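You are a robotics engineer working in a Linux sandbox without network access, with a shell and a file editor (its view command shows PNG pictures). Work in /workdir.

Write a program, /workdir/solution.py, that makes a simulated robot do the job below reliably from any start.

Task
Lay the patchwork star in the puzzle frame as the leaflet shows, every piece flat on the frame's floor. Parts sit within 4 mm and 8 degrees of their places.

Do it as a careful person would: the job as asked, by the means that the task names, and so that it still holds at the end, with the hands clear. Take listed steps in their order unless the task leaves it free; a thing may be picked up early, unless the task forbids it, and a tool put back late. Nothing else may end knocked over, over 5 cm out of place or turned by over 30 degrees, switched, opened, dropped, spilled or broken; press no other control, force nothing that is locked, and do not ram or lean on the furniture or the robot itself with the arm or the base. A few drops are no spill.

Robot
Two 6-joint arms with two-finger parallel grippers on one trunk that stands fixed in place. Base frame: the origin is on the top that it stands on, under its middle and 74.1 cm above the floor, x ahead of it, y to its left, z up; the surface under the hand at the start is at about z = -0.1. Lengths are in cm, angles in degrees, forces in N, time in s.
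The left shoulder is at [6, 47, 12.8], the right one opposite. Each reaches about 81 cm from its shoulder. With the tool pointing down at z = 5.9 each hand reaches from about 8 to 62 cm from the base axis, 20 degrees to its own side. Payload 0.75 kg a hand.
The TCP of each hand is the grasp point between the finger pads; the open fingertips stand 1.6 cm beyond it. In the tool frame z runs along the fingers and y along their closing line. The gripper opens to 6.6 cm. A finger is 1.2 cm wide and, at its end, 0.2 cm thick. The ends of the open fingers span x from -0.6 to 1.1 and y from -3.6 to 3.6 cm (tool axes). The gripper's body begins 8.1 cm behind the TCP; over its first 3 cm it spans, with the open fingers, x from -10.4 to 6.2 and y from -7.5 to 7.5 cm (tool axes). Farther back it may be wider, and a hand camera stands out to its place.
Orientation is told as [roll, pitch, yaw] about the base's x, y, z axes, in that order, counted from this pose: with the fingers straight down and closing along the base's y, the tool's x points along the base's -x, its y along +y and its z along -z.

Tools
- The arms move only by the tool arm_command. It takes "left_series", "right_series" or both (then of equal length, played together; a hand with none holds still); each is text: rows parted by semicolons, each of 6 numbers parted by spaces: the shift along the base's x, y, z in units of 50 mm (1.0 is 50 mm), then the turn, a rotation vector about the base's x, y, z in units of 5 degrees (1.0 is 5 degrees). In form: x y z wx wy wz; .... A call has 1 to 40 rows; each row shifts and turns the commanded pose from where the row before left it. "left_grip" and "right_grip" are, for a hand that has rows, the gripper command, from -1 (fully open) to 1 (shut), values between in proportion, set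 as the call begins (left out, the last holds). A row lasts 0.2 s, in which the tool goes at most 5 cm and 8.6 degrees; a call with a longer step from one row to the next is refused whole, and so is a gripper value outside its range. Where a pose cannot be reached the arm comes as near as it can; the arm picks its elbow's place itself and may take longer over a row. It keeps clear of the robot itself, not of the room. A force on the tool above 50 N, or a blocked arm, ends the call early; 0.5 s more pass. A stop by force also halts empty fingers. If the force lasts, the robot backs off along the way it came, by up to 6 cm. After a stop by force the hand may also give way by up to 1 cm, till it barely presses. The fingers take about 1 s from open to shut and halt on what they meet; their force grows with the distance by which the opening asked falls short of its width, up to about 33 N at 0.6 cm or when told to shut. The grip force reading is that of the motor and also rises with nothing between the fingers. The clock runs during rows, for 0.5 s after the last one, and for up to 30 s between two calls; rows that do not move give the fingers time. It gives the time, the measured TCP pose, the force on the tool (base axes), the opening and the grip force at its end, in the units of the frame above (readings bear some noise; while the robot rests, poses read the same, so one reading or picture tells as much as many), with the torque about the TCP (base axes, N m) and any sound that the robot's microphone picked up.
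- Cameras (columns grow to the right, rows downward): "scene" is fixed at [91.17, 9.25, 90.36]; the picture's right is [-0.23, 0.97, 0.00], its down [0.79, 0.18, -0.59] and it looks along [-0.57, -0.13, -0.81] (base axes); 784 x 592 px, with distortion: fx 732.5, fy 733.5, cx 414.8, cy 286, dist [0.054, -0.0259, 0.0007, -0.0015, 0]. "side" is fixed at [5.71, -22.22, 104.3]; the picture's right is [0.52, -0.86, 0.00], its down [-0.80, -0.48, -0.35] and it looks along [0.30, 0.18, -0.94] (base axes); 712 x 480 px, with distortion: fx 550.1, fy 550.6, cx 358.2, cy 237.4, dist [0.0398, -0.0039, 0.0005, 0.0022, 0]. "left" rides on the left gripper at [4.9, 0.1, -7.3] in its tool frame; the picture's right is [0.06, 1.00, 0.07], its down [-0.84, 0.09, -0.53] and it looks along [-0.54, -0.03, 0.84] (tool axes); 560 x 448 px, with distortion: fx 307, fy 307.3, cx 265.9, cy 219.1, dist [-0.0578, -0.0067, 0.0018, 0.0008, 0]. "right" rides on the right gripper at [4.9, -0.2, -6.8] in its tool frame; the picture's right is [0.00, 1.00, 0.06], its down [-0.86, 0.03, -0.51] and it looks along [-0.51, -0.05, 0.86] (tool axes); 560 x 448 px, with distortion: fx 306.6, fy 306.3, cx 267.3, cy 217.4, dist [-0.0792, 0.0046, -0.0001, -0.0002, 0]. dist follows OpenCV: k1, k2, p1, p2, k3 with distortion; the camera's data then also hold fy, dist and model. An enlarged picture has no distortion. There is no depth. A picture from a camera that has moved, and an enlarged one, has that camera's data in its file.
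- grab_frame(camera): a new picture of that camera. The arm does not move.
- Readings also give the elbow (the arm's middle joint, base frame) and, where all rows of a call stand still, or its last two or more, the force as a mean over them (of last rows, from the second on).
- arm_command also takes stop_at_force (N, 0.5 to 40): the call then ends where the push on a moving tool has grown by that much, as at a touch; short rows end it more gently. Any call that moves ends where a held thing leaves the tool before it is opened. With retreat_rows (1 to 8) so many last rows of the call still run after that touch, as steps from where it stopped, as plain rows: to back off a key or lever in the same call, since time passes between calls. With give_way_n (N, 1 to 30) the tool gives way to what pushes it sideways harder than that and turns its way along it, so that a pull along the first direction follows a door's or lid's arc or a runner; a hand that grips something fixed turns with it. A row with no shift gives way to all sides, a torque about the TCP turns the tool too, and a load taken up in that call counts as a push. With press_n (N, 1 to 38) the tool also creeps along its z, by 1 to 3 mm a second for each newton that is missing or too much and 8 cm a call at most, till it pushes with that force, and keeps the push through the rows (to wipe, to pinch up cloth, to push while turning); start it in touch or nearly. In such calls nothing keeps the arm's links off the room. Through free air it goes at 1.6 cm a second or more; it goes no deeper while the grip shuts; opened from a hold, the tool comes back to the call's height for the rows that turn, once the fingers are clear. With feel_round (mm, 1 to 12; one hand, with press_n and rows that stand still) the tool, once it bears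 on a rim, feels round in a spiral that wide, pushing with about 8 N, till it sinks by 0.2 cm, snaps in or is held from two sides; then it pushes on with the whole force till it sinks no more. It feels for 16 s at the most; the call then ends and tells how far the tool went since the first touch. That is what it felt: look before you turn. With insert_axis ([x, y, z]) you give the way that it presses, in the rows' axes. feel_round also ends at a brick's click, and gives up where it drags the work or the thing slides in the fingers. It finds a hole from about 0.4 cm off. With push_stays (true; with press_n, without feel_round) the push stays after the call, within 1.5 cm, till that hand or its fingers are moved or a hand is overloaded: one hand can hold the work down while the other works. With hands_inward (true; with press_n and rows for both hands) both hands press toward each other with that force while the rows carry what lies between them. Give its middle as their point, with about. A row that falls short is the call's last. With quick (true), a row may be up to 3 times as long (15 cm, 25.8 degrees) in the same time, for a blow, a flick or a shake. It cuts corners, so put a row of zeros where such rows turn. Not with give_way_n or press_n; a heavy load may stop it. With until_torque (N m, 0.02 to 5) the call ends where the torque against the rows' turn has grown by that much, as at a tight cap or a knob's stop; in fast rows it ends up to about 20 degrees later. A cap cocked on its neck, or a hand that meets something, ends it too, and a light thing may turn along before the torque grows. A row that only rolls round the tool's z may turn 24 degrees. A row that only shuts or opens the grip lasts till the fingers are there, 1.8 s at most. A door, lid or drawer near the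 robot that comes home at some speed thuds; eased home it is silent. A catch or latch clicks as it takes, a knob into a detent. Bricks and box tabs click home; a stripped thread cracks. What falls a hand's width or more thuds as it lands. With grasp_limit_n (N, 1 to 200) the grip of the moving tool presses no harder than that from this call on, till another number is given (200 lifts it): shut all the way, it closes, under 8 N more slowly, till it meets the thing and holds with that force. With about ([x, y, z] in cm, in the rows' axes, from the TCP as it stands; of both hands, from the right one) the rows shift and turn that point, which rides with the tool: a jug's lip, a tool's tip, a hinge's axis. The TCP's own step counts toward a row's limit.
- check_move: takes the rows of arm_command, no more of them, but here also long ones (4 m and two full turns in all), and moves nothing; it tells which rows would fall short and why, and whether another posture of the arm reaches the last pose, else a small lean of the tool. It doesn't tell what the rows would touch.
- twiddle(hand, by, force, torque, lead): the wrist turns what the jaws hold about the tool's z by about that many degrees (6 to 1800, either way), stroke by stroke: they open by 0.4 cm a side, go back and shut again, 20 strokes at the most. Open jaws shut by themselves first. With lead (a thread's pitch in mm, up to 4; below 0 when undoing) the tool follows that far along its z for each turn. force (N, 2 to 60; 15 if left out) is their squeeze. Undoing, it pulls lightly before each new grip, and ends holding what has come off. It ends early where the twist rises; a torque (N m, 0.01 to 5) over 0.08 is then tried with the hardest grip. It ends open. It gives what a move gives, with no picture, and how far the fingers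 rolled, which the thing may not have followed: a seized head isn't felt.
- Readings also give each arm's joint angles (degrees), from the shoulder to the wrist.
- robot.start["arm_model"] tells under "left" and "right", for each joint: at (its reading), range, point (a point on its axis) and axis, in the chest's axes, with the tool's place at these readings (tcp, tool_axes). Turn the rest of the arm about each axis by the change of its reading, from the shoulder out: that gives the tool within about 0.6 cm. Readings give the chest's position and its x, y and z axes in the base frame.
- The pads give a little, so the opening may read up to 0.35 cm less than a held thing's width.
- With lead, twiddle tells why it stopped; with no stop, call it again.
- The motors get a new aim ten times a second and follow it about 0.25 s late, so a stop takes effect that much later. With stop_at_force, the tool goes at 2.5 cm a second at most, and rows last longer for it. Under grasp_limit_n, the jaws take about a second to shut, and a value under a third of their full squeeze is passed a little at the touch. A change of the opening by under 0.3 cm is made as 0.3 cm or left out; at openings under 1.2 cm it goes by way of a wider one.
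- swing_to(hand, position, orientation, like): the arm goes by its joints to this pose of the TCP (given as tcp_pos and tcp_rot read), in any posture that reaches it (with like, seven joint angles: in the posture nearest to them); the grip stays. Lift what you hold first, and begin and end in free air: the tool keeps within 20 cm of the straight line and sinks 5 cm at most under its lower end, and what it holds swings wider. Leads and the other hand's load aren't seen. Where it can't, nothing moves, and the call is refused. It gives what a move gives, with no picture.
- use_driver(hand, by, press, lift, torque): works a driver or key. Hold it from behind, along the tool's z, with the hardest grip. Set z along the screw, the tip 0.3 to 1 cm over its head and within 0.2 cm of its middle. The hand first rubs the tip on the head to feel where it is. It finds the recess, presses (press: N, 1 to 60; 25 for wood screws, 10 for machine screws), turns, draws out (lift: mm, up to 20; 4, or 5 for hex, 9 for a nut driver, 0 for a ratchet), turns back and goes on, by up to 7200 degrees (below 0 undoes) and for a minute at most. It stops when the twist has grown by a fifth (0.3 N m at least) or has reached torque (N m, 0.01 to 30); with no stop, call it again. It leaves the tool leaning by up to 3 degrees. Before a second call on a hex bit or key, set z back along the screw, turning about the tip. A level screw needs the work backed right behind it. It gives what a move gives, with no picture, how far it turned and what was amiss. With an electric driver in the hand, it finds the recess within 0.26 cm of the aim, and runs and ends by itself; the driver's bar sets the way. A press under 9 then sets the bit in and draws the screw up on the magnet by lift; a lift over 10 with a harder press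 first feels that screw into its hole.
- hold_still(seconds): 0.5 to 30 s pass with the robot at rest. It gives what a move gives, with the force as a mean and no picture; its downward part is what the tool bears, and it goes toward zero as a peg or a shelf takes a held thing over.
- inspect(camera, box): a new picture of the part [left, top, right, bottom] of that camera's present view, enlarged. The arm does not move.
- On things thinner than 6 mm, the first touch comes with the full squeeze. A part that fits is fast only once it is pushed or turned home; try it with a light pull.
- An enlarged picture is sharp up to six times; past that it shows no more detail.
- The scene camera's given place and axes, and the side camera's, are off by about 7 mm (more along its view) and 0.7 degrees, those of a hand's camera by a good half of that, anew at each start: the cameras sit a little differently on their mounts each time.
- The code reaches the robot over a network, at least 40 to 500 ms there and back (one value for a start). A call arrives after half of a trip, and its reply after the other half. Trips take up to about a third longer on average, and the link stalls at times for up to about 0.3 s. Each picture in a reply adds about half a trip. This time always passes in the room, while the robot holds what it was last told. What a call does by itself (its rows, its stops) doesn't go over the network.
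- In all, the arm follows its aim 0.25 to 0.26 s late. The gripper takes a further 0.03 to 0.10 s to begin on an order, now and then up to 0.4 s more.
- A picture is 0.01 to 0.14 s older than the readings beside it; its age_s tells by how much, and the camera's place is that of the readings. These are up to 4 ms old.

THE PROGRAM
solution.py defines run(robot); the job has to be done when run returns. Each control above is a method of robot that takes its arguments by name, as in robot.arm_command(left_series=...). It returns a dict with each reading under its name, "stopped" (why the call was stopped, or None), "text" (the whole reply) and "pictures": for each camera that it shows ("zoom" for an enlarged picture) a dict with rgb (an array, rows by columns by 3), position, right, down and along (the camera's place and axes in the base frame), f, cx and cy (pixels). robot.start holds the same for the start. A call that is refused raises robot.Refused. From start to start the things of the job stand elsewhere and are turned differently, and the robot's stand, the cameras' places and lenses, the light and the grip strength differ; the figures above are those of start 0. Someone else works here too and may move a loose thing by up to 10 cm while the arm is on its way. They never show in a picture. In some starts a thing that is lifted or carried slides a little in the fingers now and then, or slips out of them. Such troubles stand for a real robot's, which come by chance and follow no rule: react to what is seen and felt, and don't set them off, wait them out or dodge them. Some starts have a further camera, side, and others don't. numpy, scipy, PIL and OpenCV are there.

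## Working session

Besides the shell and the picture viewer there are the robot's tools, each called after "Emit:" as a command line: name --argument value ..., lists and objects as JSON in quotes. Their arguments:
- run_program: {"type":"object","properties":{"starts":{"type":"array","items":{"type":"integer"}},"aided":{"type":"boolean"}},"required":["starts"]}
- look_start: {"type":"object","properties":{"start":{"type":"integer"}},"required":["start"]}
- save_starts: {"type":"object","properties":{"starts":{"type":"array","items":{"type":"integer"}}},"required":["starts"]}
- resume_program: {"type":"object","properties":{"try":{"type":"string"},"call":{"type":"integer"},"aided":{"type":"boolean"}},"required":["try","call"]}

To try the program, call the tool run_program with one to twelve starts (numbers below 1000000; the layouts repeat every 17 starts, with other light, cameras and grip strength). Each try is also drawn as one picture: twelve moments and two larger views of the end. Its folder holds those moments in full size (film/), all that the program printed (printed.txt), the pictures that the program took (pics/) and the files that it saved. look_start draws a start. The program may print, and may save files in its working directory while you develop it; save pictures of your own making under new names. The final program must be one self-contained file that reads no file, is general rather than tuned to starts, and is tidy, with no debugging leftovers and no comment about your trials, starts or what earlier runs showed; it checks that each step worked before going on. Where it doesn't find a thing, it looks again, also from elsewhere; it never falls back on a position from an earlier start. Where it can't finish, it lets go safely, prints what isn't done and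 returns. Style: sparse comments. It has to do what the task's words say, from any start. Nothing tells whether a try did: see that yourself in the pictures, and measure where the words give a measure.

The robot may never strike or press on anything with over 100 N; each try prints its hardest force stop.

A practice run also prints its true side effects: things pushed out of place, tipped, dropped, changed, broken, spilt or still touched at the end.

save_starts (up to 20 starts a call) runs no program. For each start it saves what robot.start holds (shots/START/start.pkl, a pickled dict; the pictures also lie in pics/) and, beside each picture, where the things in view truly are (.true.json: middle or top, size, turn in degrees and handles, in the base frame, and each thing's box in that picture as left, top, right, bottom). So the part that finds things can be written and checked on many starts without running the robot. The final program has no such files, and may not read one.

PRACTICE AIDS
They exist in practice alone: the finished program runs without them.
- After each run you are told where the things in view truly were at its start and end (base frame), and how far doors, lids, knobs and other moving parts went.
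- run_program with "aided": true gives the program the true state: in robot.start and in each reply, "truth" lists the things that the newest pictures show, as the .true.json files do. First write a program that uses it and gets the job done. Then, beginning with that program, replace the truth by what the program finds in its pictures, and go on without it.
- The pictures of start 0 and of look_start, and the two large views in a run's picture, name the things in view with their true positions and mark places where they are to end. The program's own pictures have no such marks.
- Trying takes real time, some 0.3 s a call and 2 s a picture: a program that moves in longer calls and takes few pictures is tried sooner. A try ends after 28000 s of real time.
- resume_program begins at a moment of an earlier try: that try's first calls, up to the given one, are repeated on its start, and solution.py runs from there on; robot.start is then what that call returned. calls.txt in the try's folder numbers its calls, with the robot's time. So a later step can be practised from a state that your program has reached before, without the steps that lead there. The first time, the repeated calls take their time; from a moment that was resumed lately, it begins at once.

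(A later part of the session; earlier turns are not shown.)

```bash
cd /workdir && cat src/g_job.py
```

```text
class Job:
    CARRY = 4.2

    def __init__(self, robot):
        self.arms = [Arm(robot, "left"), Arm(robot, "right")]
        self.scene = Scene(self.arms)
        self.planner = Planner(self.scene)
        self.slots = []
        self.out = sorted(self.arms, key=lambda arm: -abs(arm.read[1, 3]))
        self.held = self.fallen = self.plan = None
        self.layings, self.faults = Counter(), Counter()
        self.sought = set()
        self.blocked = False
        self.setbacks = (Trouble, robot.Refused)

    def travel(self, arm, goal):
        """Takes the hand to a pose above the work, with the other arm out of the way."""
        self.park(but=arm)
        self.out = [arm]
        self.cross(arm, goal)

    def cross(self, arm, goal):
        level = self.scene.table_z + (1 + 0.55 * (self.held is not None)) * self.scene.cell + 3
        if arm.pose[2, 3] < level - 0.5:
            arm.glide(shifted(arm.pose, UP * (level - arm.pose[2, 3])), 1.2)
        above = shifted(goal, UP * max(level - goal[2, 3], 0))
        arm.trace(self.planner.path(arm, above))
        if goal[2, 3] < level - 0.3:
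            arm.glide(goal, 1.0)

    def park(self, but=None):
        for arm in [arm for arm in self.out if arm is not but]:
            self.cross(arm, pose(arm.chain.shoulder + (24, 0, 12), TOOL_DOWN))
            self.out.remove(arm)

    def aim_camera(self, arm, target, distance, yaw=None, slant=0.0):
        yaw = arm.yaw if yaw is None else yaw
        self.travel(arm, self.planner.viewpoint(arm, np.asarray(target, float), distance, yaw, slant))

    def look_at(self, arm, *where):
        self.aim_camera(arm, *where)
        return self.sight_held(arm) if self.held else arm.look()

    def sweep(self, arm, yaw, distance):
        """Takes the camera over the arm's half of the table, stop by stop."""
        side = np.sign(arm.chain.shoulder[1])
        for x, y in ((22, 52), (42, 52), (42, 33), (22, 33), (22, 14), (42, 14), (34, -3)):
            self.aim_camera(arm, (x, side * y, 0), distance, side * yaw)
            yield arm.picture(), arm.read

    def find_frame(self, arm):
        """Looks for the frame where it was, then all round that place."""
        last = self.scene.frame.pose[:3, 3] if self.scene.frame else np.array([34.0, 0, 2])
        for index, (x, y) in enumerate(((0, 0), (0, -9), (9, 0), (0, 9), (-9, 0), (0, -20), (0, 20))):
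            heading = np.arctan2(*(last - arm.chain.shoulder)[1::-1]) + 0.8 * (-1) ** index
            if self.scene.spot_frame(arm, self.look_at(arm, last + (x, y, 0), 30, heading if index else None)):
                return
        raise Trouble("the frame is not to be seen")

    def calibrate(self, arm, views):
        for distance, turn_by in views:
            middle = self.scene.frame.pose[:3, 3]
            heading = np.arctan2(*(middle - arm.chain.shoulder)[1::-1])
            if not self.scene.spot_frame(arm, self.look_at(arm, middle, distance, heading + turn_by * DEG, 20 * DEG)):
                self.find_frame(arm)

    def read_leaflet(self, arm):
        middle = self.scene.frame.pose[:3, 3]
        for (x, y), distance in product(((24, -8), (24, 6), (24, -22), (32, -8), (14, -8)), (28, 20)):
            self.slots = read_leaflet(self.look_at(arm, middle + (x, y, 6), distance, 0.0, 55 * DEG))
            if self.slots:
                return
        raise Trouble("the leaflet could not be read")

    def prepare(self):
        pictures = []
        for arm in self.arms:
            taken, readings = zip(*self.sweep(arm, -90 * DEG, 36))
            arm.camera = HandCamera(taken, readings, arm.opening)
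            pictures += [(arm, picture) for picture in taken]
            self.find_frame(arm)
            self.calibrate(arm, ((27, -70), (38, 0), (27, 80)))
        self.scene.take_stock([arm.view_of(picture) for arm, picture in pictures])
        self.read_leaflet(self.arms[-1])
        for arm in self.arms[::-1]:
            self.calibrate(arm, ((17, 30), (17, -120)))

    def survey(self, arm, target, *how):
        """Looks at a place and brings the scene up to date. Returns the pieces seen."""
        view = self.look_at(arm, target, *how)
        if self.scene.in_frame(pose(target)) and not self.scene.sight_frame(arm, view):
            raise Trouble("the frame is not where it was")
        return self.scene.update(view)

    def search(self, kind):
        """Looks for a missing piece where it was last, then over the whole table."""
        scene = self.scene
        place = next(iter(scene.lost_at[kind]), scene.frame.pose[:3, 3])
        arms = sorted(self.arms, key=lambda arm: norm(arm.chain.shoulder - place) - 20 * (arm in self.out))
        for distance, yaw, slant in ((27, arms[0].yaw / DEG, 0), (27, 90, 25), (27, -90, 25), (19, 0, 20), (19, 180, 20)):
            self.survey(arms[0], place, distance, yaw * DEG, slant * DEG)
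            if not scene.missing(kind):
                return
        for yaw, arm in product((0, 70 * DEG), arms):
            for picture, _ in self.sweep(arm, yaw, 28):
                scene.update(arm.view_of(picture))
                if not scene.missing(kind):
                    return
        scene.lost_at[kind].rotate()
        self.sought.add(kind)
        self.fallen = Body(kind, pose(place))
        raise Trouble(f"a {kind} piece is not to be found")

    def look_round(self, arm, piece, distance):
        """Looks from four sides for a piece that fell."""
        place, views = piece.pose[:3, 3], []
        heading = np.arctan2(*(place - arm.chain.shoulder)[1::-1])
        for yaw in np.radians([135, 45, -45, -135]) * (-1 if wrap(arm.yaw - heading) < 0 else 1):
            views.append(self.look_at(arm, place, distance, heading + yaw, 30 * DEG))
            self.scene.sight_frame(arm, views[-1])
        if not any(view.tied_to_frame for view in views):
            self.find_frame(arm)
        return self.scene.locate(views, piece)

    def rescue(self):
        """Finds the piece that fell and picks it up, unless it lies flat."""
        arm = self.out[-1]
        piece = self.look_round(arm, self.fallen, 28)
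        if piece and not self.scene.lies_flat(piece):
            self.fallen, arm = piece, self.planner.rescue(piece, self.arms).arm
        piece = piece and self.look_round(arm, piece, 19)
        if piece and self.scene.lies_flat(piece):
            self.scene.pieces.append(piece)
        elif piece:
            self.plan = self.planner.rescue(piece, [arm])
            if self.plan.place is None:
                if tilt_of(piece.pose) > 120 * DEG:
                    self.topple(arm, piece)
                raise Trouble(f"a fallen {piece.kind} piece offers no grip")
            self.pick_up(self.plan)
        self.fallen = None

    def topple(self, arm, piece):
        way = self.planner.toppling(piece, arm)
        arm.grip(0)
        self.travel(arm, shifted(way[0], 3 * UP))
        for height in (1, 0):
            arm.settle(shifted(way[0], height * UP), within(0.2, 0.13, 3, 5), 5)
        arm.trace([arm.reading_at(tool) for tool in way])
        arm.glide(shifted(arm.pose, 4 * UP))

    def pick_up(self, plan):
        arm, tool = plan.arm, plan.piece.pose @ plan.grip
        arm.grip(GRIP_OPENING + 0.3)
        self.travel(arm, tool @ pose(-4 * UP))
        for back in (2.5, 1.2, 0):
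            arm.settle(tool @ pose(-back * UP), within(0.13, 0.13, 1.5, 1.5), 6)
        arm.grip(0)
        if arm.opening < Arm.EMPTY:
            raise Trouble("the fingers missed the fallen piece")
        self.held, self.fallen = Body(plan.piece.kind, inverse(plan.grip)), None
        arm.glide(shifted(arm.pose, 7 * UP), 1.2)
        self.travel(arm, self.goal(7.5))

    def approach(self):
        """Plans a move and looks closely at its piece, until plan and picture agree. None if no move is left."""
        scene, seen, looker = self.scene, [], None
        for attempt in range(8):
            slots = self.due_slots()
            if not slots:
                return None
            kind, laid = slots[0].kind, [scene.occupant(slot) for slot in self.slots if slot not in slots]
            pieces = [piece for piece in scene.pieces if piece.kind == kind and piece not in laid]
            if scene.missing(kind) and not (pieces and kind in self.sought):
                self.search(kind)
                continue
            plan = self.planner.next_move(pieces, slots)
            if plan.arm is looker and plan.piece in seen:
                return plan
            looker, plan.piece.seen_from = plan.arm, np.inf
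            yaw = yaw_of((plan.piece.pose @ plan.grip)[:3, :3] @ TOOL_DOWN) + max(attempt - 2, 0)
            seen = self.survey(looker, plan.piece.pose[:3, 3], 19, yaw, 15 * DEG)
        raise Trouble("no piece shows clearly enough to be taken")

    def take(self, plan):
        arm, piece, scene = plan.arm, plan.piece, self.scene
        self.planner.failed_grips.append((arm, piece.pose @ plan.grip))
        self.travel(arm, piece.pose @ shifted(plan.grip, 3.3 * UP))
        arm.grip(GRIP_OPENING)
        for _ in range(3):
            before = piece.pose
            self.sight_piece(arm, piece, spread_of(0.3, 0.3, 0.5 + tilt_of(before) / DEG / 3, 2))
            arm.settle(piece.pose @ shifted(plan.grip, 2.2 * UP), within(0.15, 0.4, 1.5, 1.5))
            if norm(piece.pose[:3, 3] - before[:3, 3]) < 0.3:
                break
        scene.forget(piece)
        self.fallen = piece
        arm.settle(piece.pose @ plan.grip, within(0.13, 0.13, 1.2, 1.5), 8)
        if arm.amiss(piece.pose @ plan.grip, within(0.35, 0.4, 5, 10)).any():
            raise Trouble("the fingers did not get round the knob")
        arm.grip(0)
        if abs(arm.opening - 2 * KNOB_RADIUS * scene.cell) > 0.5:
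            raise Trouble("the fingers missed the knob")
        self.sight_piece(arm, piece, spread_of(0.2, 0.05, 1, 3))
        self.held, self.fallen = Body(piece.kind, inverse(arm.pose) @ piece.pose), None
        self.planner.failed_grips.pop()

    def sight_piece(self, arm, piece, spread):
        edges = refit(arm.look(), piece.kind, piece.pose, self.scene.around(piece), self.scene.cell, spread, 2 * spread[0, 0])
        if edges.support() < 0.6 or edges.sides_found() < 2:
            raise Trouble("the piece is not where it was")
        piece.pose = edges.body.pose

    def holds_knob(self):
        return self.held is not None and self.held.pose[2, 2] < -0.5

    def sight_held(self, arm):
        """Measures how the piece sits in the fingers. Returns the view of everything else."""
        view, cell, held = arm.look(), self.scene.cell, self.held
        if arm.opening < Arm.EMPTY:
            raise Trouble("the piece has left the fingers")
        if self.holds_knob():
            fits = {scale: refit(view, held.kind, arm.pose @ held.pose, [], cell, slides(held.pose, scale), 0.1 + 0.16 * scale)
                    for scale in (1, 2.5, 5)}
            edges = fits[max(fits, key=lambda scale: fits[scale].merit - 0.03 * scale)]
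            if edges.support() >= 0.5:
                held.pose = inverse(arm.pose) @ edges.body.pose
            elif self.plan.slot:
                raise Trouble("the piece is not in the fingers as it was")
        view.clear = view.without([Body(held.kind, arm.pose @ held.pose)], cell)
        return view

    def sight_work(self, arm):
        if not self.scene.sight_frame(arm, self.sight_held(arm)):
            raise Trouble("the frame is not where it was")

    def goal(self, height, home=False):
        """The tool's pose that has the held piece at this height over where it goes down, or over its home."""
        place, slot = self.plan.place, self.plan.slot
        if slot:
            aim = self.scene.home(slot) if home else self.scene.entry(slot)
            yaw = yaw_of(place) - yaw_of(aim)
            place = aim @ flat(0, 0, 0, yaw - wrap(yaw, self.held.period))
        goal = shifted(place, height * UP) @ inverse(self.held.pose)
        if self.plan.arm.chain.room(goal).min() < -10 * DEG:
            raise Trouble("the place is out of reach with this grip")
        return goal

    def lay(self):
        """Lowers the piece clear of its neighbours, then slides it home just above the frame's floor."""
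        arm, slot, scene = self.plan.arm, self.plan.slot, self.scene
        if arm.amiss(self.goal(0, home=True), within(0.9, 0.4, 3.5, 14)).any():
            self.travel(arm, self.goal(self.CARRY))
            self.sight_work(arm)
            arm.settle(self.goal(self.CARRY - 0.6), within(0.2, 0.4, 1.5, 1))
            arm.glide(self.goal(THICKNESS * scene.cell + 0.8))
            self.sight_work(arm)
            self.lower(arm, scene.hemmed_in(slot) or scene.leeway(slot.kind, scene.entry(slot)) < 0.15)
        if slot.offset.any():
            arm.settle(self.goal(0.17, home=True), within(0.07, 0.13, 1.5, 0.7), 8)
        arm.settle(self.goal(0.1, home=True), within(0.25, 0.16, 3, 3), 3)
        self.layings[slot] += 1
        self.faults[slot] = 0
        self.release(arm)

    def lower(self, arm, tight):
        """Takes the piece down past its neighbours' edges; lifts and aims it anew if it comes to rest on one."""
        rim, exact = THICKNESS * self.scene.cell, 0.05 if tight else 0.1
        for _ in range(3):
            arm.settle(self.goal(rim + (0.2 if tight else 0.3)), within(exact, 0.13, 0.9, 0.6), 20)
            arm.inch(self.goal(rim - 0.25), within(exact, 0.15, 1.2, 0.5))
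            arm.settle(self.goal(0.25), within(0.15, 0.18, 1.5, 0.8), 4, until_touch=True)
            if tight:
                self.sight_work(arm)
            piece = arm.pose @ self.held.pose
            heights = apply(piece, raised(self.held.outline) * self.scene.cell)[:, 2] - self.scene.resting_height(piece)
            if heights.mean() < 0.6 * rim and heights.max() < rim - 0.15:
                return
            arm.rise(0.5)
            arm.settle(self.goal(rim + 0.5), within(0.2, 0.2, 1.5, 1), 5)
            self.sight_work(arm)
        self.blocked = True
        self.layings.clear()
        self.planner.failed_grips.append((arm, arm.pose))
        raise Trouble("the piece does not go down into its place")

    def set_down(self):
        arm = self.plan.arm
        self.travel(arm, self.goal(self.CARRY))
        (self.sight_work if self.scene.in_frame(self.plan.place) else self.sight_held)(arm)
        arm.glide(self.goal(1.5))
        arm.glide(self.goal(0.5))
        arm.settle(self.goal(0.05), within(0.3, 0.12, 2, 3), 3)
        self.release(arm)

    def let_go(self, arm):
        arm.relax()
        arm.grip(max(GRIP_OPENING, min(arm.opening + 1, Arm.OPEN)))
        if tilt_of(arm.pose) < 145 * DEG:
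            arm.glide(arm.pose @ pose(-3 * UP))
        above = shifted(arm.pose, 3.3 * UP)
        arm.glide(above)
        arm.settle(above, within(1, 1, 5, 5), 3)
        arm.grip(Arm.OPEN)

    def release(self, arm):
        """Lets go, backs off and looks at how the piece lies."""
        piece, self.held = Body(self.held.kind, arm.pose @ self.held.pose), None
        self.scene.pieces.append(piece)
        if tilt_of(piece.pose) > 10 * DEG:
            self.scene.forget(piece)
            self.fallen = piece
        self.scene.cov += self.scene.frame_doubt(0.1)
        self.let_go(arm)
        if not self.fallen:
            self.survey(arm, piece.pose[:3, 3], 18, None, 15 * DEG)

    def due_slots(self):
        """The open slots of the leaflet's present step, with those whose piece is doubtful or crowds the empty middle."""
        scene, slots = self.scene, []
        for slot in self.slots:
            piece = scene.occupant(slot)
            if not piece or self.faults[slot] > 1 or (self.layings[slot] < 3 and not scene.occupant(self.slots[-1])
                                                      and scene.clearance(piece) < 0.09):
                slots.append(slot)
        return [slot for slot in slots if slot.kind == slots[0].kind]

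    def inspect(self):
        """Looks closely at every piece in the frame, twice. True if the star is complete."""
        scene, arm, self.blocked = self.scene, self.out[-1], False
        unseen = {piece: 2 for piece in scene.pieces if scene.in_frame(piece.pose)}
        for piece in unseen:
            piece.seen_from = np.inf
        for index in range(16):
            target = 0.7 * [*unseen, scene.frame][0].pose[:3, 3] + 0.3 * scene.frame.pose[:3, 3]
            seen = self.survey(arm, target, 19, index * 100 * DEG, 10 * DEG)
            unseen = Counter({piece: unseen[piece] for piece in unseen if piece in scene.pieces}) - Counter(seen)
            if not unseen:
                self.faults.update(self.due_slots())
                return not self.due_slots()
        raise Trouble("not every piece could be checked")

    def recover(self, in_a_row):
        """Takes stock after a setback: what is in the fingers, and where the frame is."""
        arm = self.out[-1]
        if self.held:
            arm.grip(0)
        if self.held and arm.opening < Arm.EMPTY:
            place = np.r_[arm.pose[:2, 3], self.scene.resting_height(arm.pose)]
            self.scene.lost_at[self.held.kind].appendleft(place)
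            self.held, self.fallen = None, Body(self.held.kind, pose(place))
        if self.held and in_a_row > 2:
            self.plan = self.plan._replace(place=self.plan.piece.pose, slot=None)
            return
        if not self.held:
            self.let_go(arm)
        self.find_frame(arm)
        if self.holds_knob():
            self.plan = self.planner.onward(self.plan, self.held, [] if self.blocked else self.due_slots())

    def build(self):
        in_a_row = 0
        for _ in range(90):
            try:
                if in_a_row:
                    self.recover(in_a_row)
                if self.fallen:
                    self.rescue()
                if not self.held:
                    if (self.blocked or not self.due_slots()) and self.inspect():
                        return
                    self.plan = self.approach()
                    if self.plan:
                        self.take(self.plan)
                if self.held:
                    (self.lay if self.plan.slot else self.set_down)()
                in_a_row = 0
            except self.setbacks:
                in_a_row += 1
                if in_a_row > 5:
                    raise
        raise Trouble("the pieces do not stay in their places")

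    def withdraw(self):
        """Puts back what is still in the fingers and takes the hands away."""
        if self.held:
            self.plan = self.plan._replace(place=self.plan.piece.pose, slot=None)
            with suppress(*self.setbacks):
                self.set_down()
        for _ in range(2):
            with suppress(*self.setbacks):
                for arm in self.out:
                    if arm.opening < Arm.OPEN - 1:
                        self.let_go(arm)
                self.park()


def run(robot):
    job = Job(robot)
    try:
        job.prepare()
        job.build()
        print("The star is laid.")
    except job.setbacks as trouble:
        unlaid = Counter(slot.kind for slot in job.slots if not job.scene.occupant(slot)) if job.slots else COUNTS
        print(f"Not finished: {trouble}. Pieces not in place: {dict(unlaid)}.")
    finally:
        job.withdraw()
```

```bash
cd /workdir && cat src/e_scene.py
```

```text
class Scene:
    """The frame and the pieces as last seen. Each sight of the frame also calibrates the arm, by a Kalman filter
    whose state is both arms' errors, the frame's place and yaw, and the size of a cell."""

    def __init__(self, arms):
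        self.arms = arms
        self.room = Room()
        self.cell = 4.5
        self.frame = None
        self.pieces = []
        self.lost_at = {kind: deque(maxlen=2) for kind in COUNTS}
        self.tints = defaultdict(list)
        self.sightings = defaultdict(list)
        self.cov = np.diag(np.r_[Arm.ERRORS, Arm.ERRORS, 0, 0, 1.0, 0, 0.06] ** 2)
        self.sighted_from = {arm: arm.read for arm in arms}

    @property
    def table_z(self):
        return self.frame.pose[2, 3] - FRAME_HEIGHT * self.cell if self.frame else 0.0

    def place_of(self, slot, shift=np.zeros(3)):
        return self.frame.pose @ pose((slot.place[:3, 3] + shift) * self.cell, slot.place[:3, :3])

    def in_frame(self, place):
        return np.abs(apply(inverse(self.frame.pose), place[:3, 3])[:2]).max() < FRAME_OUTER * self.cell

    def frame_doubt(self, shift):
        return np.diag(np.r_[np.zeros(len(self.cov) - 5), shift, shift, 0, min(5 * shift, 6) * DEG, 0] ** 2)

    def sight_frame(self, arm, view, guess=None, shift=0.0):
        """Fits the frame and what lies in it, where it was or at a guess. False if the picture disagrees."""
        end = (self.arms.index(arm) + 1) * len(Arm.ERRORS)
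        moved = step_between(self.sighted_from[arm], arm.read)
        keep, fresh = np.ones(len(self.cov)), np.zeros(len(self.cov))
        keep[end - 6:end] = np.exp(-0.03 - norm(moved[:3]) / 15 - norm(moved[3:]))
        fresh[end - 6:end] = Arm.PASSING ** 2
        cov = self.cov * np.outer(keep, keep) + np.diag(fresh * (1 - keep ** 2)) + self.frame_doubt(shift)
        frame = Body("frame", self.frame.pose if guess is None else guess)
        laid = {piece: Body(piece.kind, frame.pose @ inverse(self.frame.pose) @ piece.pose)
                for piece in self.pieces if self.in_frame(piece.pose)}

        tool, middle = arm.pose[:3, 3], frame.pose[:3, 3]
        slopes = np.zeros((6, len(cov)))
        slopes[:, end - len(Arm.ERRORS):end] = arm.effects(arm.read)
        slopes[:3, -5:] = -np.c_[np.eye(3), np.cross(UP, tool - middle), view.pose[:3, 3] - middle]
        slopes[5, -2] = -1
        doubt = slopes @ cov @ slopes.T
        fitted = copy(view)
        spreads = {frame: np.zeros((6, 6))} | {body: spread_of(0.05, 0.01, 0.2, 1) for body in laid.values()}
        reach = (30, 12, 4) if np.trace(doubt) > 0.2 else (14, 4)
        edges, remaining = fit(fitted, spreads, [], self.cell, reach, np.linalg.cholesky(doubt), tool)
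        good = np.concatenate([edge.good for edge in edges.values()])
        if good.sum() < 12 or max(good.mean(), edges[frame].support() * (edges[frame].sides_found() > 3)) < 0.65:
            return False
        if guess is not None and edges[frame].sides_found() < 5:
            return False
        surprise = step_between(arm.pose, fitted.pose @ inverse(arm.camera.seat))
        if not shift and surprise @ np.linalg.solve(doubt, surprise) > 30:
            return self.sight_frame(arm, view, shift=0.5)

        gain = cov @ slopes.T @ np.linalg.inv(doubt)
        self.cov = cov - gain @ (doubt - remaining) @ gain.T
        into, cell = inverse(frame.pose), self.cell
        seen = into @ fitted.pose
        arm.errors[-6:] *= keep[end - 1]
        for _ in range(3):
            camera = frame.pose @ pose(seen[:3, 3] * self.cell / cell, seen[:3, :3])
            change = gain @ step_between(arm.pose, camera @ inverse(arm.camera.seat))
            for each, part in zip(self.arms, change[:-5].reshape(2, -1)):
                each.errors += part
            frame.pose = stepped(frame.pose, np.r_[change[-5:-2], UP * change[-2]])
            self.cell *= 1 + change[-1]
        for piece, body in laid.items():
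            piece.pose = frame.pose @ inverse(self.frame.pose) @ piece.pose
        self.frame, self.sighted_from[arm], view.pose = frame, arm.read, arm.pose @ arm.camera.seat
        view.tied_to_frame = True
        return True

    def spot_frame(self, arm, view):
        """Looks for the frame anywhere in the picture."""
        if self.frame and self.sight_frame(arm, view):
            return True
        scales = (1,) if self.pieces else (0.92, 1, 1.08)
        for guess in frame_guesses(view, self.table_z + FRAME_HEIGHT * self.cell, self.cell, scales):
            if self.frame:
                before = yaw_of(self.frame.pose)
                guess = flat(*guess[:3, 3], before + wrap(yaw_of(guess) - before, np.pi / 2))
            if self.sight_frame(arm, view, guess, shift=3):
                return True
        return False

    def resting_height(self, place):
        if self.in_frame(place):
            return self.frame.pose[2, 3] + (THICKNESS - FRAME_DEPTH) * self.cell
        return self.table_z + THICKNESS * self.cell + 0.3

    def around(self, piece):
        return [self.frame, *(other for other in self.pieces if other is not piece)]

    def measure(self, view, piece):
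        """The pose of a piece near where it is thought to be, lying flat if that fits the picture; else None."""
        guess, others = piece.pose, self.around(piece)
        level = flat(*guess[:2, 3], self.resting_height(guess), yaw_of(guess))
        spread = spread_of(0.5, 0.02, 0.2, 10) if self.in_frame(guess) else spread_of(0.5, 0.4, 0.8, 10)
        best = refit(view, piece.kind, level, others, self.cell, spread, 0.7)
        unmoved = self.in_frame(guess) and piece in self.pieces and norm(best.body.pose[:3, 3] - guess[:3, 3]) < 0.15
        for start, spread, doubt in ((level, spread, 1.5), (guess, spread_of(0.5, 0.5, 12, 10), 0.8)):
            if best.support() < (0.6 if unmoved else 0.85):
                other = refit(view, piece.kind, start, others, self.cell, spread, doubt)
                if other.support() > best.support() + 0.12:
                    best = other
        plain = best.support() > 0.72 and best.sides_found() > 2 and coloured_right(view, best.body, self.cell)
        return best.body.pose if best.share > 0.52 and (plain or unmoved and best.support() > 0.6) else None

    def visibility(self, view, piece):
        knob = apply(piece.pose, [UP * KNOB_HEIGHT * self.cell])
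        if view.slant(knob)[0] > 50 * DEG or not view.shows(knob)[0]:
            return 0
        return Edges(view, piece, [self.frame, *self.pieces], self.cell, 1).share

    def update(self, view, kinds=()):
        """Measures the pieces in plain sight, forgets those that are gone and looks for the missing ones.
        Returns the pieces that it saw."""
        seen = []
        for piece in list(self.pieces):
            distance, share = norm(piece.pose[:3, 3] - view.pose[:3, 3]), self.visibility(view, piece)
            if share < 0.55 or distance > 1.4 * piece.seen_from or self.in_frame(piece.pose) and not view.tied_to_frame:
                continue
            found = self.measure(view, piece)
            if found is not None:
                piece.pose, piece.seen_from, piece.misses = found, distance, 0
                seen.append(piece)
            elif share > 0.7:
                piece.misses += 1 if coloured_right(view, piece, self.cell) else 3
            if piece.misses > 2:
                self.forget(piece)
        wanted = [kind for kind in COUNTS if kind in kinds or self.missing(kind)]
        for kind, guess in piece_guesses(view, self.table_z + 0.35 * self.cell, self.cell, wanted):
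            guess = pose(view.on_level(view.project(guess[None, :3, 3]), self.resting_height(guess))[0], guess[:3, :3])
            found = None if self.taken(kind, guess) else self.measure(view, Body(kind, guess))
            if found is not None and not self.taken(kind, found) and self.credible(view, Body(kind, found)):
                seen.append(Body(kind, found, norm(found[:3, 3] - view.pose[:3, 3])))
                self.pieces.append(seen[-1])
        for piece in seen:
            self.tints[piece.kind].append(tint_of(view, piece, self.cell))
            if self.in_frame(piece.pose):
                self.gauge_lean(view, piece)
        return seen

    def gauge_lean(self, view, piece):
        """Tilts a piece whose knob keeps leaning; its outline alone hardly shows that."""
        piece.axis = unit(piece.axis + knob_axis(view, piece, self.cell))
        if piece.axis[2] < np.cos(4.2 * DEG):
            piece.pose = stepped(piece.pose, np.r_[0, 0, 0, np.cross(piece.pose[:3, 2], piece.axis)])

    def credible(self, view, piece):
        """Whether a piece lies low, unlike a drawing on the leaflet: by the map, or as seen from two directions."""
        ray = unit(piece.pose[:3, 3] - view.pose[:3, 3])
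        for place, other_ray in self.sightings[piece.kind]:
            same = norm(place[:3, 3] - piece.pose[:3, 3]) < 1.2 and abs(wrap(yaw_of(place) - yaw_of(piece.pose), piece.period)) < 0.15
            if same and norm(ray - other_ray) > 0.3 and self.room.rules_out(piece.pose):
                self.room.mark_low(self.room.near(piece, self.cell, 2))
        self.sightings[piece.kind].append((piece.pose, ray))
        return not self.room.rules_out(piece.pose)

    def locate(self, views, piece):
        """A piece that fell near this one's place, however it lies; None if the views do not show it."""
        tint = np.median(self.tints[piece.kind] or [(0, 0)], 0) @ [1, 1j]
        near = np.r_[piece.pose[:2, 3], self.table_z]
        place = Silhouettes(views, piece.kind, tint, self.around(piece), self.cell, near, self.room).best()
        return None if place is None or not 0 < place[2, 3] - near[2] < 6 else Body(piece.kind, place)

    def lies_flat(self, piece):
        return tilt_of(piece.pose) < 6 * DEG and abs(piece.pose[2, 3] - self.resting_height(piece.pose)) < 0.6

    def forget(self, piece):
        self.pieces.remove(piece)
        self.lost_at[piece.kind].appendleft(piece.pose[:3, 3])

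    def take_stock(self, views):
        """Keeps the pieces that most views agree on and maps the room round them."""
        for view in views:
            self.update(view, COUNTS)
        votes = Counter(piece for piece, view in product(self.pieces, views)
                        if self.visibility(view, piece) > 0.55 and self.measure(view, piece) is not None)
        self.room.add(views, self.table_z, self.frame, [piece for piece in votes if votes[piece] > 1], self.cell,
                      [arm.chain.shoulder for arm in self.arms])
        self.pieces = []
        for piece, _ in votes.most_common():
            if self.room.rules_out(piece.pose):
                self.lost_at[piece.kind].append(piece.pose[:3, 3])
            elif self.missing(piece.kind):
                self.pieces.append(piece)

    def taken(self, kind, place):
        """Whether something known is already where a piece seems to be."""
        x, y, z = apply(inverse(self.frame.pose), place[:3, 3]) / self.cell
        in_wall = FRAME_INNER - 0.2 < max(abs(x), abs(y)) < FRAME_OUTER + 0.2 and z < 0.12 - 0.2 * tilt_of(place)
        outline = Body(kind, place).footprint(self.cell)
        return in_wall or any(
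            gap_between(outline, piece.footprint(self.cell)) < -0.8 if piece.kind == kind
            else norm(piece.pose[:3, 3] - place[:3, 3]) < 0.3 * self.cell for piece in self.pieces)

    def missing(self, kind):
        return sum(piece.kind == kind for piece in self.pieces) < COUNTS[kind]

    def in_the_way(self, slot, piece):
        outline = Body(slot.kind, self.place_of(slot)).footprint(self.cell)
        return [other for other in self.pieces
                if other is not piece and gap_between(outline, other.footprint(self.cell)) < -0.3]

    def offset(self, piece, slot, shift=np.zeros(3)):
        """How far a piece is from its slot: across, in height, in tilt and in yaw."""
        local = inverse(self.place_of(slot, shift)) @ piece.pose
        return np.abs([norm(local[:2, 3]), local[2, 3], tilt_of(local), wrap(yaw_of(local), piece.period)])

    def nearly_in(self, piece, slot):
        return (self.offset(piece, slot) < (0.7, 0.3, 4 * DEG, 12 * DEG)).all()

    def occupant(self, slot):
        for piece in self.pieces:
            across, height, tilt, yaw = self.offset(piece, slot)
            if piece.kind == slot.kind and across + yaw < 0.34 and height < 0.15 and tilt < 2.5 * DEG and yaw < 5 * DEG:
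                return piece
        return None

    def clearance(self, piece):
        """The gap between a piece and the place of the middle square."""
        return gap_between(piece.footprint(self.cell), Body("yellow", self.frame.pose).footprint(self.cell))

    def hemmed_in(self, slot):
        return any(kind == "yellow" for kind in [slot.kind, *(p.kind for p in self.pieces if self.in_frame(p.pose))])

    def leeway(self, kind, places):
        """The gap that a piece would have to the nearest neighbour or wall, at each of these places."""
        outlines = OUTLINES[kind] * self.cell @ np.swapaxes(places[..., :2, :2], -1, -2) + places[..., None, :2, 3]
        walls = [apply(self.frame.pose, raised(wall) * self.cell)[:, :2] for wall in WALLS]
        return np.min([gap_between(outlines, other) for other in walls + [p.footprint(self.cell) for p in self.pieces]], 0)

    def entry(self, slot):
        """Where a piece goes down on its way into the slot: amid the room that its neighbours leave."""
        steps = np.linspace(-1, 1, 13)
        trials = np.array(list(product(steps, steps, steps[::2])))
        places = (self.place_of(slot, slot.outward + slot.offset * (not self.hemmed_in(slot)))
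                  @ pose(trials * (0.15, 0.15, 0), about("z", trials[:, 2] * 1.5 * DEG)))
        return places[np.argmax(np.minimum(self.leeway(slot.kind, places), 0.45) - 0.05 * norm(trials) ** 2)]

    def home(self, slot):
        return self.entry(slot) if self.hemmed_in(slot) else self.place_of(slot, slot.outward)
```

```bash
cd /workdir && cat src/c_find.py
```

```text
class Grid:
    """A level raster over part of the table."""

    def __init__(self, low, high, step):
        self.low, self.step = np.array(low), step
        self.points = np.stack(np.meshgrid(*[np.arange(a, b, step) for a, b in zip(low, high)], indexing="ij"), -1)

    def at(self, field, points):
        index = np.rint((points[..., :2] - self.low) / self.step).astype(np.int32)
        return field[np.clip(index[..., 0], 0, field.shape[0] - 1), np.clip(index[..., 1], 0, field.shape[1] - 1)]

    def redraw(self, view, z):
        """The view's colours on the raster at this height, and where it shows them."""
        points = np.dstack([self.points, np.full(self.points.shape[:2], z)])
        seen = view.shows(points) & (view.slant(points) < 52 * DEG)
        return view.colours(sample(view.rgb, view.project(points))), seen

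    def matches(self, centres, yaws, patterns, least, apart, most):
        """The best places and yaws for weighted patterns of points, each looked up in its own field."""
        if not len(centres):
            return []
        scores = np.array([sum(self.at(field, centres[:, None] + points @ about("z", yaw)[:2, :2].T).mean(1)
                               for field, points in patterns) for yaw in yaws])
        best, found = scores.max(0), []
        while best.max() > least and len(found) < most:
            index = best.argmax()
            found.append((best[index], *centres[index], yaws[scores[:, index].argmax()]))
            best[norm(centres - centres[index]) < apart] = least
        return found


def grid_under(view, z, step):
    eye = view.pose[:3, 3]
    return Grid(eye[:2] - 1.3 * (eye[2] - z), eye[:2] + 1.3 * (eye[2] - z), step)


def frame_guesses(view, z, cell, scales):
    """Likely poses of the frame, best first."""
    grid = grid_under(view, z, 0.3)
    colour, seen = grid.redraw(view, z)
    wood = cv2.GaussianBlur(((likeness(colour, "frame") - 0.3) * seen).astype(np.float32), (0, 0), 1)
    centres = grid.points[::3, ::3][ndimage.maximum_filter(seen, 41)[::3, ::3]]
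    found = []
    for scale in scales:
        wall, inside, outside = (rim_points(square(half), 0, 9, 0.05) * cell * scale for half in (2.22, 1.75, 2.75))
        patterns = (wood, wall), (-0.4 * np.maximum(wood, 0), inside), (-0.6 * np.maximum(wood, 0), outside)
        found += grid.matches(centres, np.radians(np.arange(0, 90, 5)), patterns, 0.1, cell, 3)
    return [flat(x, y, z, yaw) for _, x, y, yaw in sorted(found, reverse=True)[:4]]


def piece_guesses(view, z, cell, kinds):
    """Likely kinds and poses of pieces whose top faces are near this height."""
    grid = grid_under(view, z, 0.17)
    colour, seen = grid.redraw(view, z - THICKNESS * cell / 2)
    knob = 0.6 * likeness(colour, "knob")
    for kind in kinds:
        like = (likeness(colour, kind) * seen).astype(np.float32)
        if kind == "white":
            around = cv2.blur(like * colour[..., 0], (65, 65)) / (cv2.blur(like, (65, 65)) + 1e-4)
            like *= ramp(colour[..., 0] - around, -0.02, 0.14)
        body = Body(kind, None)
        outline = body.outline * cell
        dense = cv2.blur(like, (int(0.7 * cell / grid.step),) * 2) > 0.25
        inner = np.r_[rim_points(outline * 0.8, 0, 6, 0.05), rim_points(outline * 0.5, 0, 3, 0.15)]
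        patterns = (np.where(seen, np.maximum(like, knob), 0.4), inner), (-0.7 * like, rim_points(outline, 0.5, 6, 0.05))
        for _, x, y, yaw in grid.matches(grid.points[::2, ::2][dense[::2, ::2]], np.arange(0, body.period, 9 * DEG),
                                         patterns, 0.4, 0.5 * norm(outline).max(), COUNTS[kind] + 3):
            yield kind, flat(x, y, z, yaw)


def coloured_right(view, body, cell):
    """Whether the picture has the colours of a piece's face and knob where they belong."""
    found = []
    for kind, points in ((body.kind, raised(rim_points(body.outline * 0.75, 0, 8))),
                         ("knob", raised(circle(KNOB_RADIUS / 2), KNOB_HEIGHT * 0.85))):
        points = apply(body.pose, points * cell)
        rgb = sample(view.rgb, view.project(points))[view.shows(points)]
        colours, glare = view.colours(rgb), rgb[:, 0] > 245
        if not len(rgb) or np.maximum(likeness(colours, kind), glare).mean() < 0.4:
            return False
        found.append(np.median(colours, 0))
    return norm(found[0] - found[1]) > 0.12


def knob_axis(view, body, cell):
    """The direction of a piece's knob, from where the picture shows the rim of its top."""
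    axes = raised(Grid((-0.33, -0.33), (0.34, 0.34), 0.015).points.reshape(-1, 2), 1)
    rings = np.array([raised(circle(KNOB_RADIUS * scale, 24)) for scale in (0.7, 0.88, 1.12)])
    points = apply(body.pose, (axes[:, None] * KNOB_HEIGHT + rings[:, None]) * cell)
    top, inner, outer = view.colours(sample(view.rgb, view.project(points)))
    evenness = 0.2 * likeness(top, "knob") + 0.15 * top[..., 0] - norm(top - top.mean(1, keepdims=True))
    best = (np.sqrt(norm(inner - outer)) + evenness).mean(1).argmax()
    return body.pose[:3, :3] @ unit(axes[best]) if view.shows(points[-1, [best, len(axes) // 2]]).all() else body.axis


def tint_of(view, body, cell):
    points = apply(body.pose, raised(rim_points(body.outline * 0.7, 0, 8)) * cell)
    return np.median(view.colours(sample(view.rgb, view.project(points))), 0)[1:]


def depths(eye, rays, body, cell):
    """How far along each ray each prism of a body lies, for each of its poses; infinite if the ray passes by."""
    found = []
    for polygon, low, high in body.prisms():
        normals, offsets = sides(polygon)
        normals = np.vstack([raised(normals), UP, -UP]) @ np.swapaxes(body.pose[..., :3, :3], -1, -2)
        room = (np.r_[offsets, high, -low] * cell - (normals * (eye - body.pose[..., None, :3, 3])).sum(-1))[..., None]
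        rate = (normals / room).astype(np.float32) @ rays.T.astype(np.float32)
        enter, leave = np.where(room < 0, rate, np.inf).min(-2), np.where(room < 0, 0, rate).max(-2)
        found.append(np.where(enter > leave, 1 / np.maximum(enter, 1e-9), np.inf))
    return np.array(found)


class Silhouettes:
    """Finds a piece in any attitude near a place, from where several views show its colour and its knob's."""

    def __init__(self, views, kind, tint, others, cell, near, room):
        self.kind, self.cell, self.ground = kind, cell, near[2]
        self.radius = norm(OUTLINES[kind]).max() * cell
        evidence = [self._evidence(view, tint, others) for view in views]
        level = Grid(near[:2] - 11, near[:2] + 11, 0.5).points.reshape(-1, 2)
        spots = np.vstack([raised(level, near[2] + z) for z in (1.5, 3.5)])
        votes = -10 * (room.grid.at(room.depth, spots) > 1) - 0.06 * norm(spots - near)
        for view, weights in zip(views, evidence):
            blur = 0.25 * self.radius * view.focal[0] / norm(view.pose[:3, 3] - near)
            share, around = (cv2.GaussianBlur(np.maximum(weights[..., 0], 0), (0, 0), k * blur) for k in (1, 3))
            votes += np.sqrt(sample(share - around, view.project(spots)).clip(0)) * view.shows(spots)
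        self.centre, self.bundles = spots[votes.argmax()], []
        disc = Grid((-1, -1), (1, 1), 0.065).points
        for view, weights in zip(views, evidence):
            eye = view.pose[:3, 3]
            points = self.centre + raised(disc[norm(disc) < 1] * (self.radius + 1.3)) @ view.pose[:3, :3].T
            rays = unit(points - eye)
            behind = np.vstack([(near[2] - eye[2]) / rays[:, 2], *(depths(eye, rays, other, cell) for other in others)])
            self.bundles.append((eye, rays, sample(weights, view.project(points)), behind.min(0) + 0.5))

    def _evidence(self, view, tint, others):
        """How much each pixel speaks for or against the piece's face, and its knob."""
        colour = view.colours()
        free = [view.without([other for other in others if other.kind in kinds], self.cell)
                for kinds in ([self.kind], ["yellow", "frame"])]
        face, doubt = likeness(colour, self.kind), 0.4
        if self.kind == "white":
            doubt -= 0.25 * ramp(norm(colour[..., 1:]), 0.3, 0.2)
            face *= ramp(colour[..., 0] - np.percentile(np.r_[colour[face * free[0] > 0.5, 0], 0], 70), 0.03, 0.18)
        elif tint:
            ratio = colour[..., 1:] @ [1, 1j] / tint
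            face *= ramp(np.abs(np.angle(ratio)), 26 * DEG, 14 * DEG) * ramp(np.abs(ratio), 0.5, 0.75)
        return (np.dstack([face - doubt, likeness(colour, "knob") * (1 - face) - 0.5]) * np.dstack(free)).astype(np.float32)

    def _scores(self, places):
        """The evidence that each pose takes in, and the number of rays that meet it."""
        total = area = 0
        for eye, rays, weights, behind in self.bundles:
            plate, knob = depths(eye, rays, Body(self.kind, places), self.cell)
            plate, knob = plate < np.minimum(knob, behind), knob < np.minimum(plate, behind)
            total, area = total + plate @ weights[:, 0] + knob @ weights[:, 1], area + (plate | knob).sum(-1)
        sunk = self.ground - places[..., 2, 3] - places[..., 2, 2] * KNOB_HEIGHT * self.cell
        return total - 0.3 * area * np.maximum(sunk - 0.6, 0), area

    def best(self):
        """The pose that a narrowing random search ends at, or None if it does not explain the pictures."""
        random = np.random.default_rng(0)
        turned_over = pose(-UP * THICKNESS * self.cell, turn(unit(np.array([1.0, 1, 0])) * np.pi))
        places = pose(self.centre + random.normal(0, 0.15 * self.radius, (1200, 3)),
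                      Rotation.from_quat(random.normal(size=(1200, 4))).as_matrix())
        scores = np.concatenate([self._scores(part)[0] for part in np.split(places, 12)])
        for keep, size in zip(np.geomspace(60, 4, 50).astype(int), np.geomspace(0.3, 0.025, 50)):
            steps = random.normal(0, size, (keep * 12, 6)) * (random.random((keep * 12, 6)) < 0.5)
            steps = pose(steps[:, :3] * 0.6 * self.radius, Rotation.from_rotvec(steps[:, 3:]).as_matrix())
            steps[::12], steps[1::12] = np.eye(4), turned_over
            places = places[np.argsort(-scores)[:keep], None] @ steps.reshape(keep, 12, 4, 4)
            scores = self._scores(places)[0]
            places, scores = places[np.arange(keep), scores.argmax(1)], scores.max(1)
        place = places[scores.argmax()]
        score, area = self._scores(place)
        coloured = sum(np.maximum(weights[:, 0], 0).sum() for _, _, weights, _ in self.bundles)
        return place if score > max(0.2 * area, 0.75 * coloured, 25 * len(self.bundles)) else None


class Room:
    """Where the table is bare, and how deep any other place lies in what may stand tall."""

    HEIGHT = 29
    COLUMN_RADIUS, FOOT_RADIUS = 6.5, 12

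    def __init__(self):
        self.grid = Grid((-10, -80), (85, 80), 0.3)
        self.table = np.zeros(self.grid.points.shape[:2], bool)
        self.low = self.table.copy()
        self.depth = np.maximum(np.abs(self.grid.points[..., 0] - 30) - 22, -10)

    def near(self, body, cell, margin):
        normals, offsets = sides(body.footprint(cell))
        return (self.grid.points @ normals.T - offsets).max(-1) < margin

    def add(self, views, z, frame, pieces, cell, shoulders):
        """Takes even areas of the colour round the frame for the table, and those round the pieces for low as well."""
        by_frame = self.near(frame, cell, 4) & ~self.near(frame, cell, 1.5)
        self.low |= np.any([self.near(body, cell, 2) for body in [frame, *pieces]], 0)
        areas, tints = [], []
        for view in views:
            colour, seen = self.grid.redraw(view, z)
            slope = norm(np.concatenate(np.gradient(cv2.GaussianBlur(colour, (0, 0), 1) * [1, 2, 2], axis=(0, 1)), -1))
            labels = ndimage.label(ndimage.binary_erosion(seen & (slope < 0.035), iterations=2))[0]
            tints.append(colour[by_frame & (labels > 0), 1:])
            for label in np.flatnonzero(np.bincount(labels.ravel()) > 60)[1:]:
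                areas.append((labels == label, colour[labels == label, 1:].mean(0)))
        table_tint = np.median(np.vstack(tints), 0)
        for area, tint in areas * 4:
            if norm(tint - table_tint) < 0.05 and (area.sum() > 1000 or (area & self.low).sum() > 40):
                self.table |= area
            if (area & (self.table | self.low)).sum() > 40:
                self.low |= area
        from_arms = np.min([norm(self.grid.points - shoulder[:2]) for shoulder in shoulders], 0)
        self.mark_low((self.COLUMN_RADIUS < from_arms) & (from_arms < self.FOOT_RADIUS))

    def mark_low(self, area):
        self.low |= area
        grown = ndimage.distance_transform_edt(~self.low) * self.grid.step < 5
        inward = ndimage.distance_transform_edt(grown) - ndimage.distance_transform_edt(~grown)
        self.depth = 4 - inward * self.grid.step

    def rules_out(self, place):
        return self.low.any() and self.grid.at(self.depth, place[:3, 3]) > 1

    def intrusion(self, points):
        return np.where(points[..., 2] < self.HEIGHT, self.grid.at(self.depth, points), -10).max(-1)

    def bare_spots(self, bodies, cell, radius):
        bare = self.table & ~np.any([self.near(body, cell, 1) for body in bodies], 0)
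        return self.grid.points[::10, ::10][ndimage.distance_transform_edt(bare)[::10, ::10] * self.grid.step > radius]


def read_leaflet(view):
    """The slots of the star that the leaflet's drawings show, or None if none can be made out."""
    tints = {"green": (-0.1, -0.3, 0.3), "white": (0.4, 0, 0), "red": (-0.1, 0.5, 0.2), "blue": (-0.15, -0.15, -0.4),
             "yellow": (0.1, 0.2, 0.7)}
    choices = star("red", "blue"), star("blue", "red")
    points = np.vstack([apply(slot.place, raised(OUTLINES[slot.kind] * 0.5))[:, :2] for slot in choices[0]])
    expected = np.array([[tints[slot.kind] for slot in slots for _ in OUTLINES[slot.kind]] for slots in choices])
    expected = unit((expected - expected.mean(1, keepdims=True)).reshape(2, -1))
    colour = (view.colours() * [0.5, 1, 1]).astype(np.float32)
    turned = np.vstack([scale * points @ about("z", np.radians(np.arange(0, 90, 3)))[:, :2, :2] for scale in (0.95, 1.05)])
    best = np.zeros(2)
    for level in (0.2, 0.3, 0.45, 0.6, 0.8):
        yellow = ndimage.binary_opening((colour[..., 2] - np.abs(colour[..., 1] - 0.15)) * view.clear > level, iterations=2)
        for contour in cv2.findContours(yellow.astype(np.uint8), cv2.RETR_EXTERNAL, cv2.CHAIN_APPROX_NONE)[0]:
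            m = cv2.moments(contour)
            if m["m00"] < 150:
                continue
            stretch = np.linalg.cholesky(np.array([[m["mu20"], m["mu11"]], [m["mu11"], m["mu02"]]]) * 3 / m["m00"])
            found = sample(colour, turned * [1, -1] @ stretch.T + np.array([m["m10"], m["m01"]]) / m["m00"])
            best = np.maximum(best, (unit((found - found.mean(1, keepdims=True)).reshape(len(found), -1)) @ expected.T).max(0))
    return choices[best.argmax()] if best.max() > 0.75 and np.ptp(best) > 0.15 else None
```

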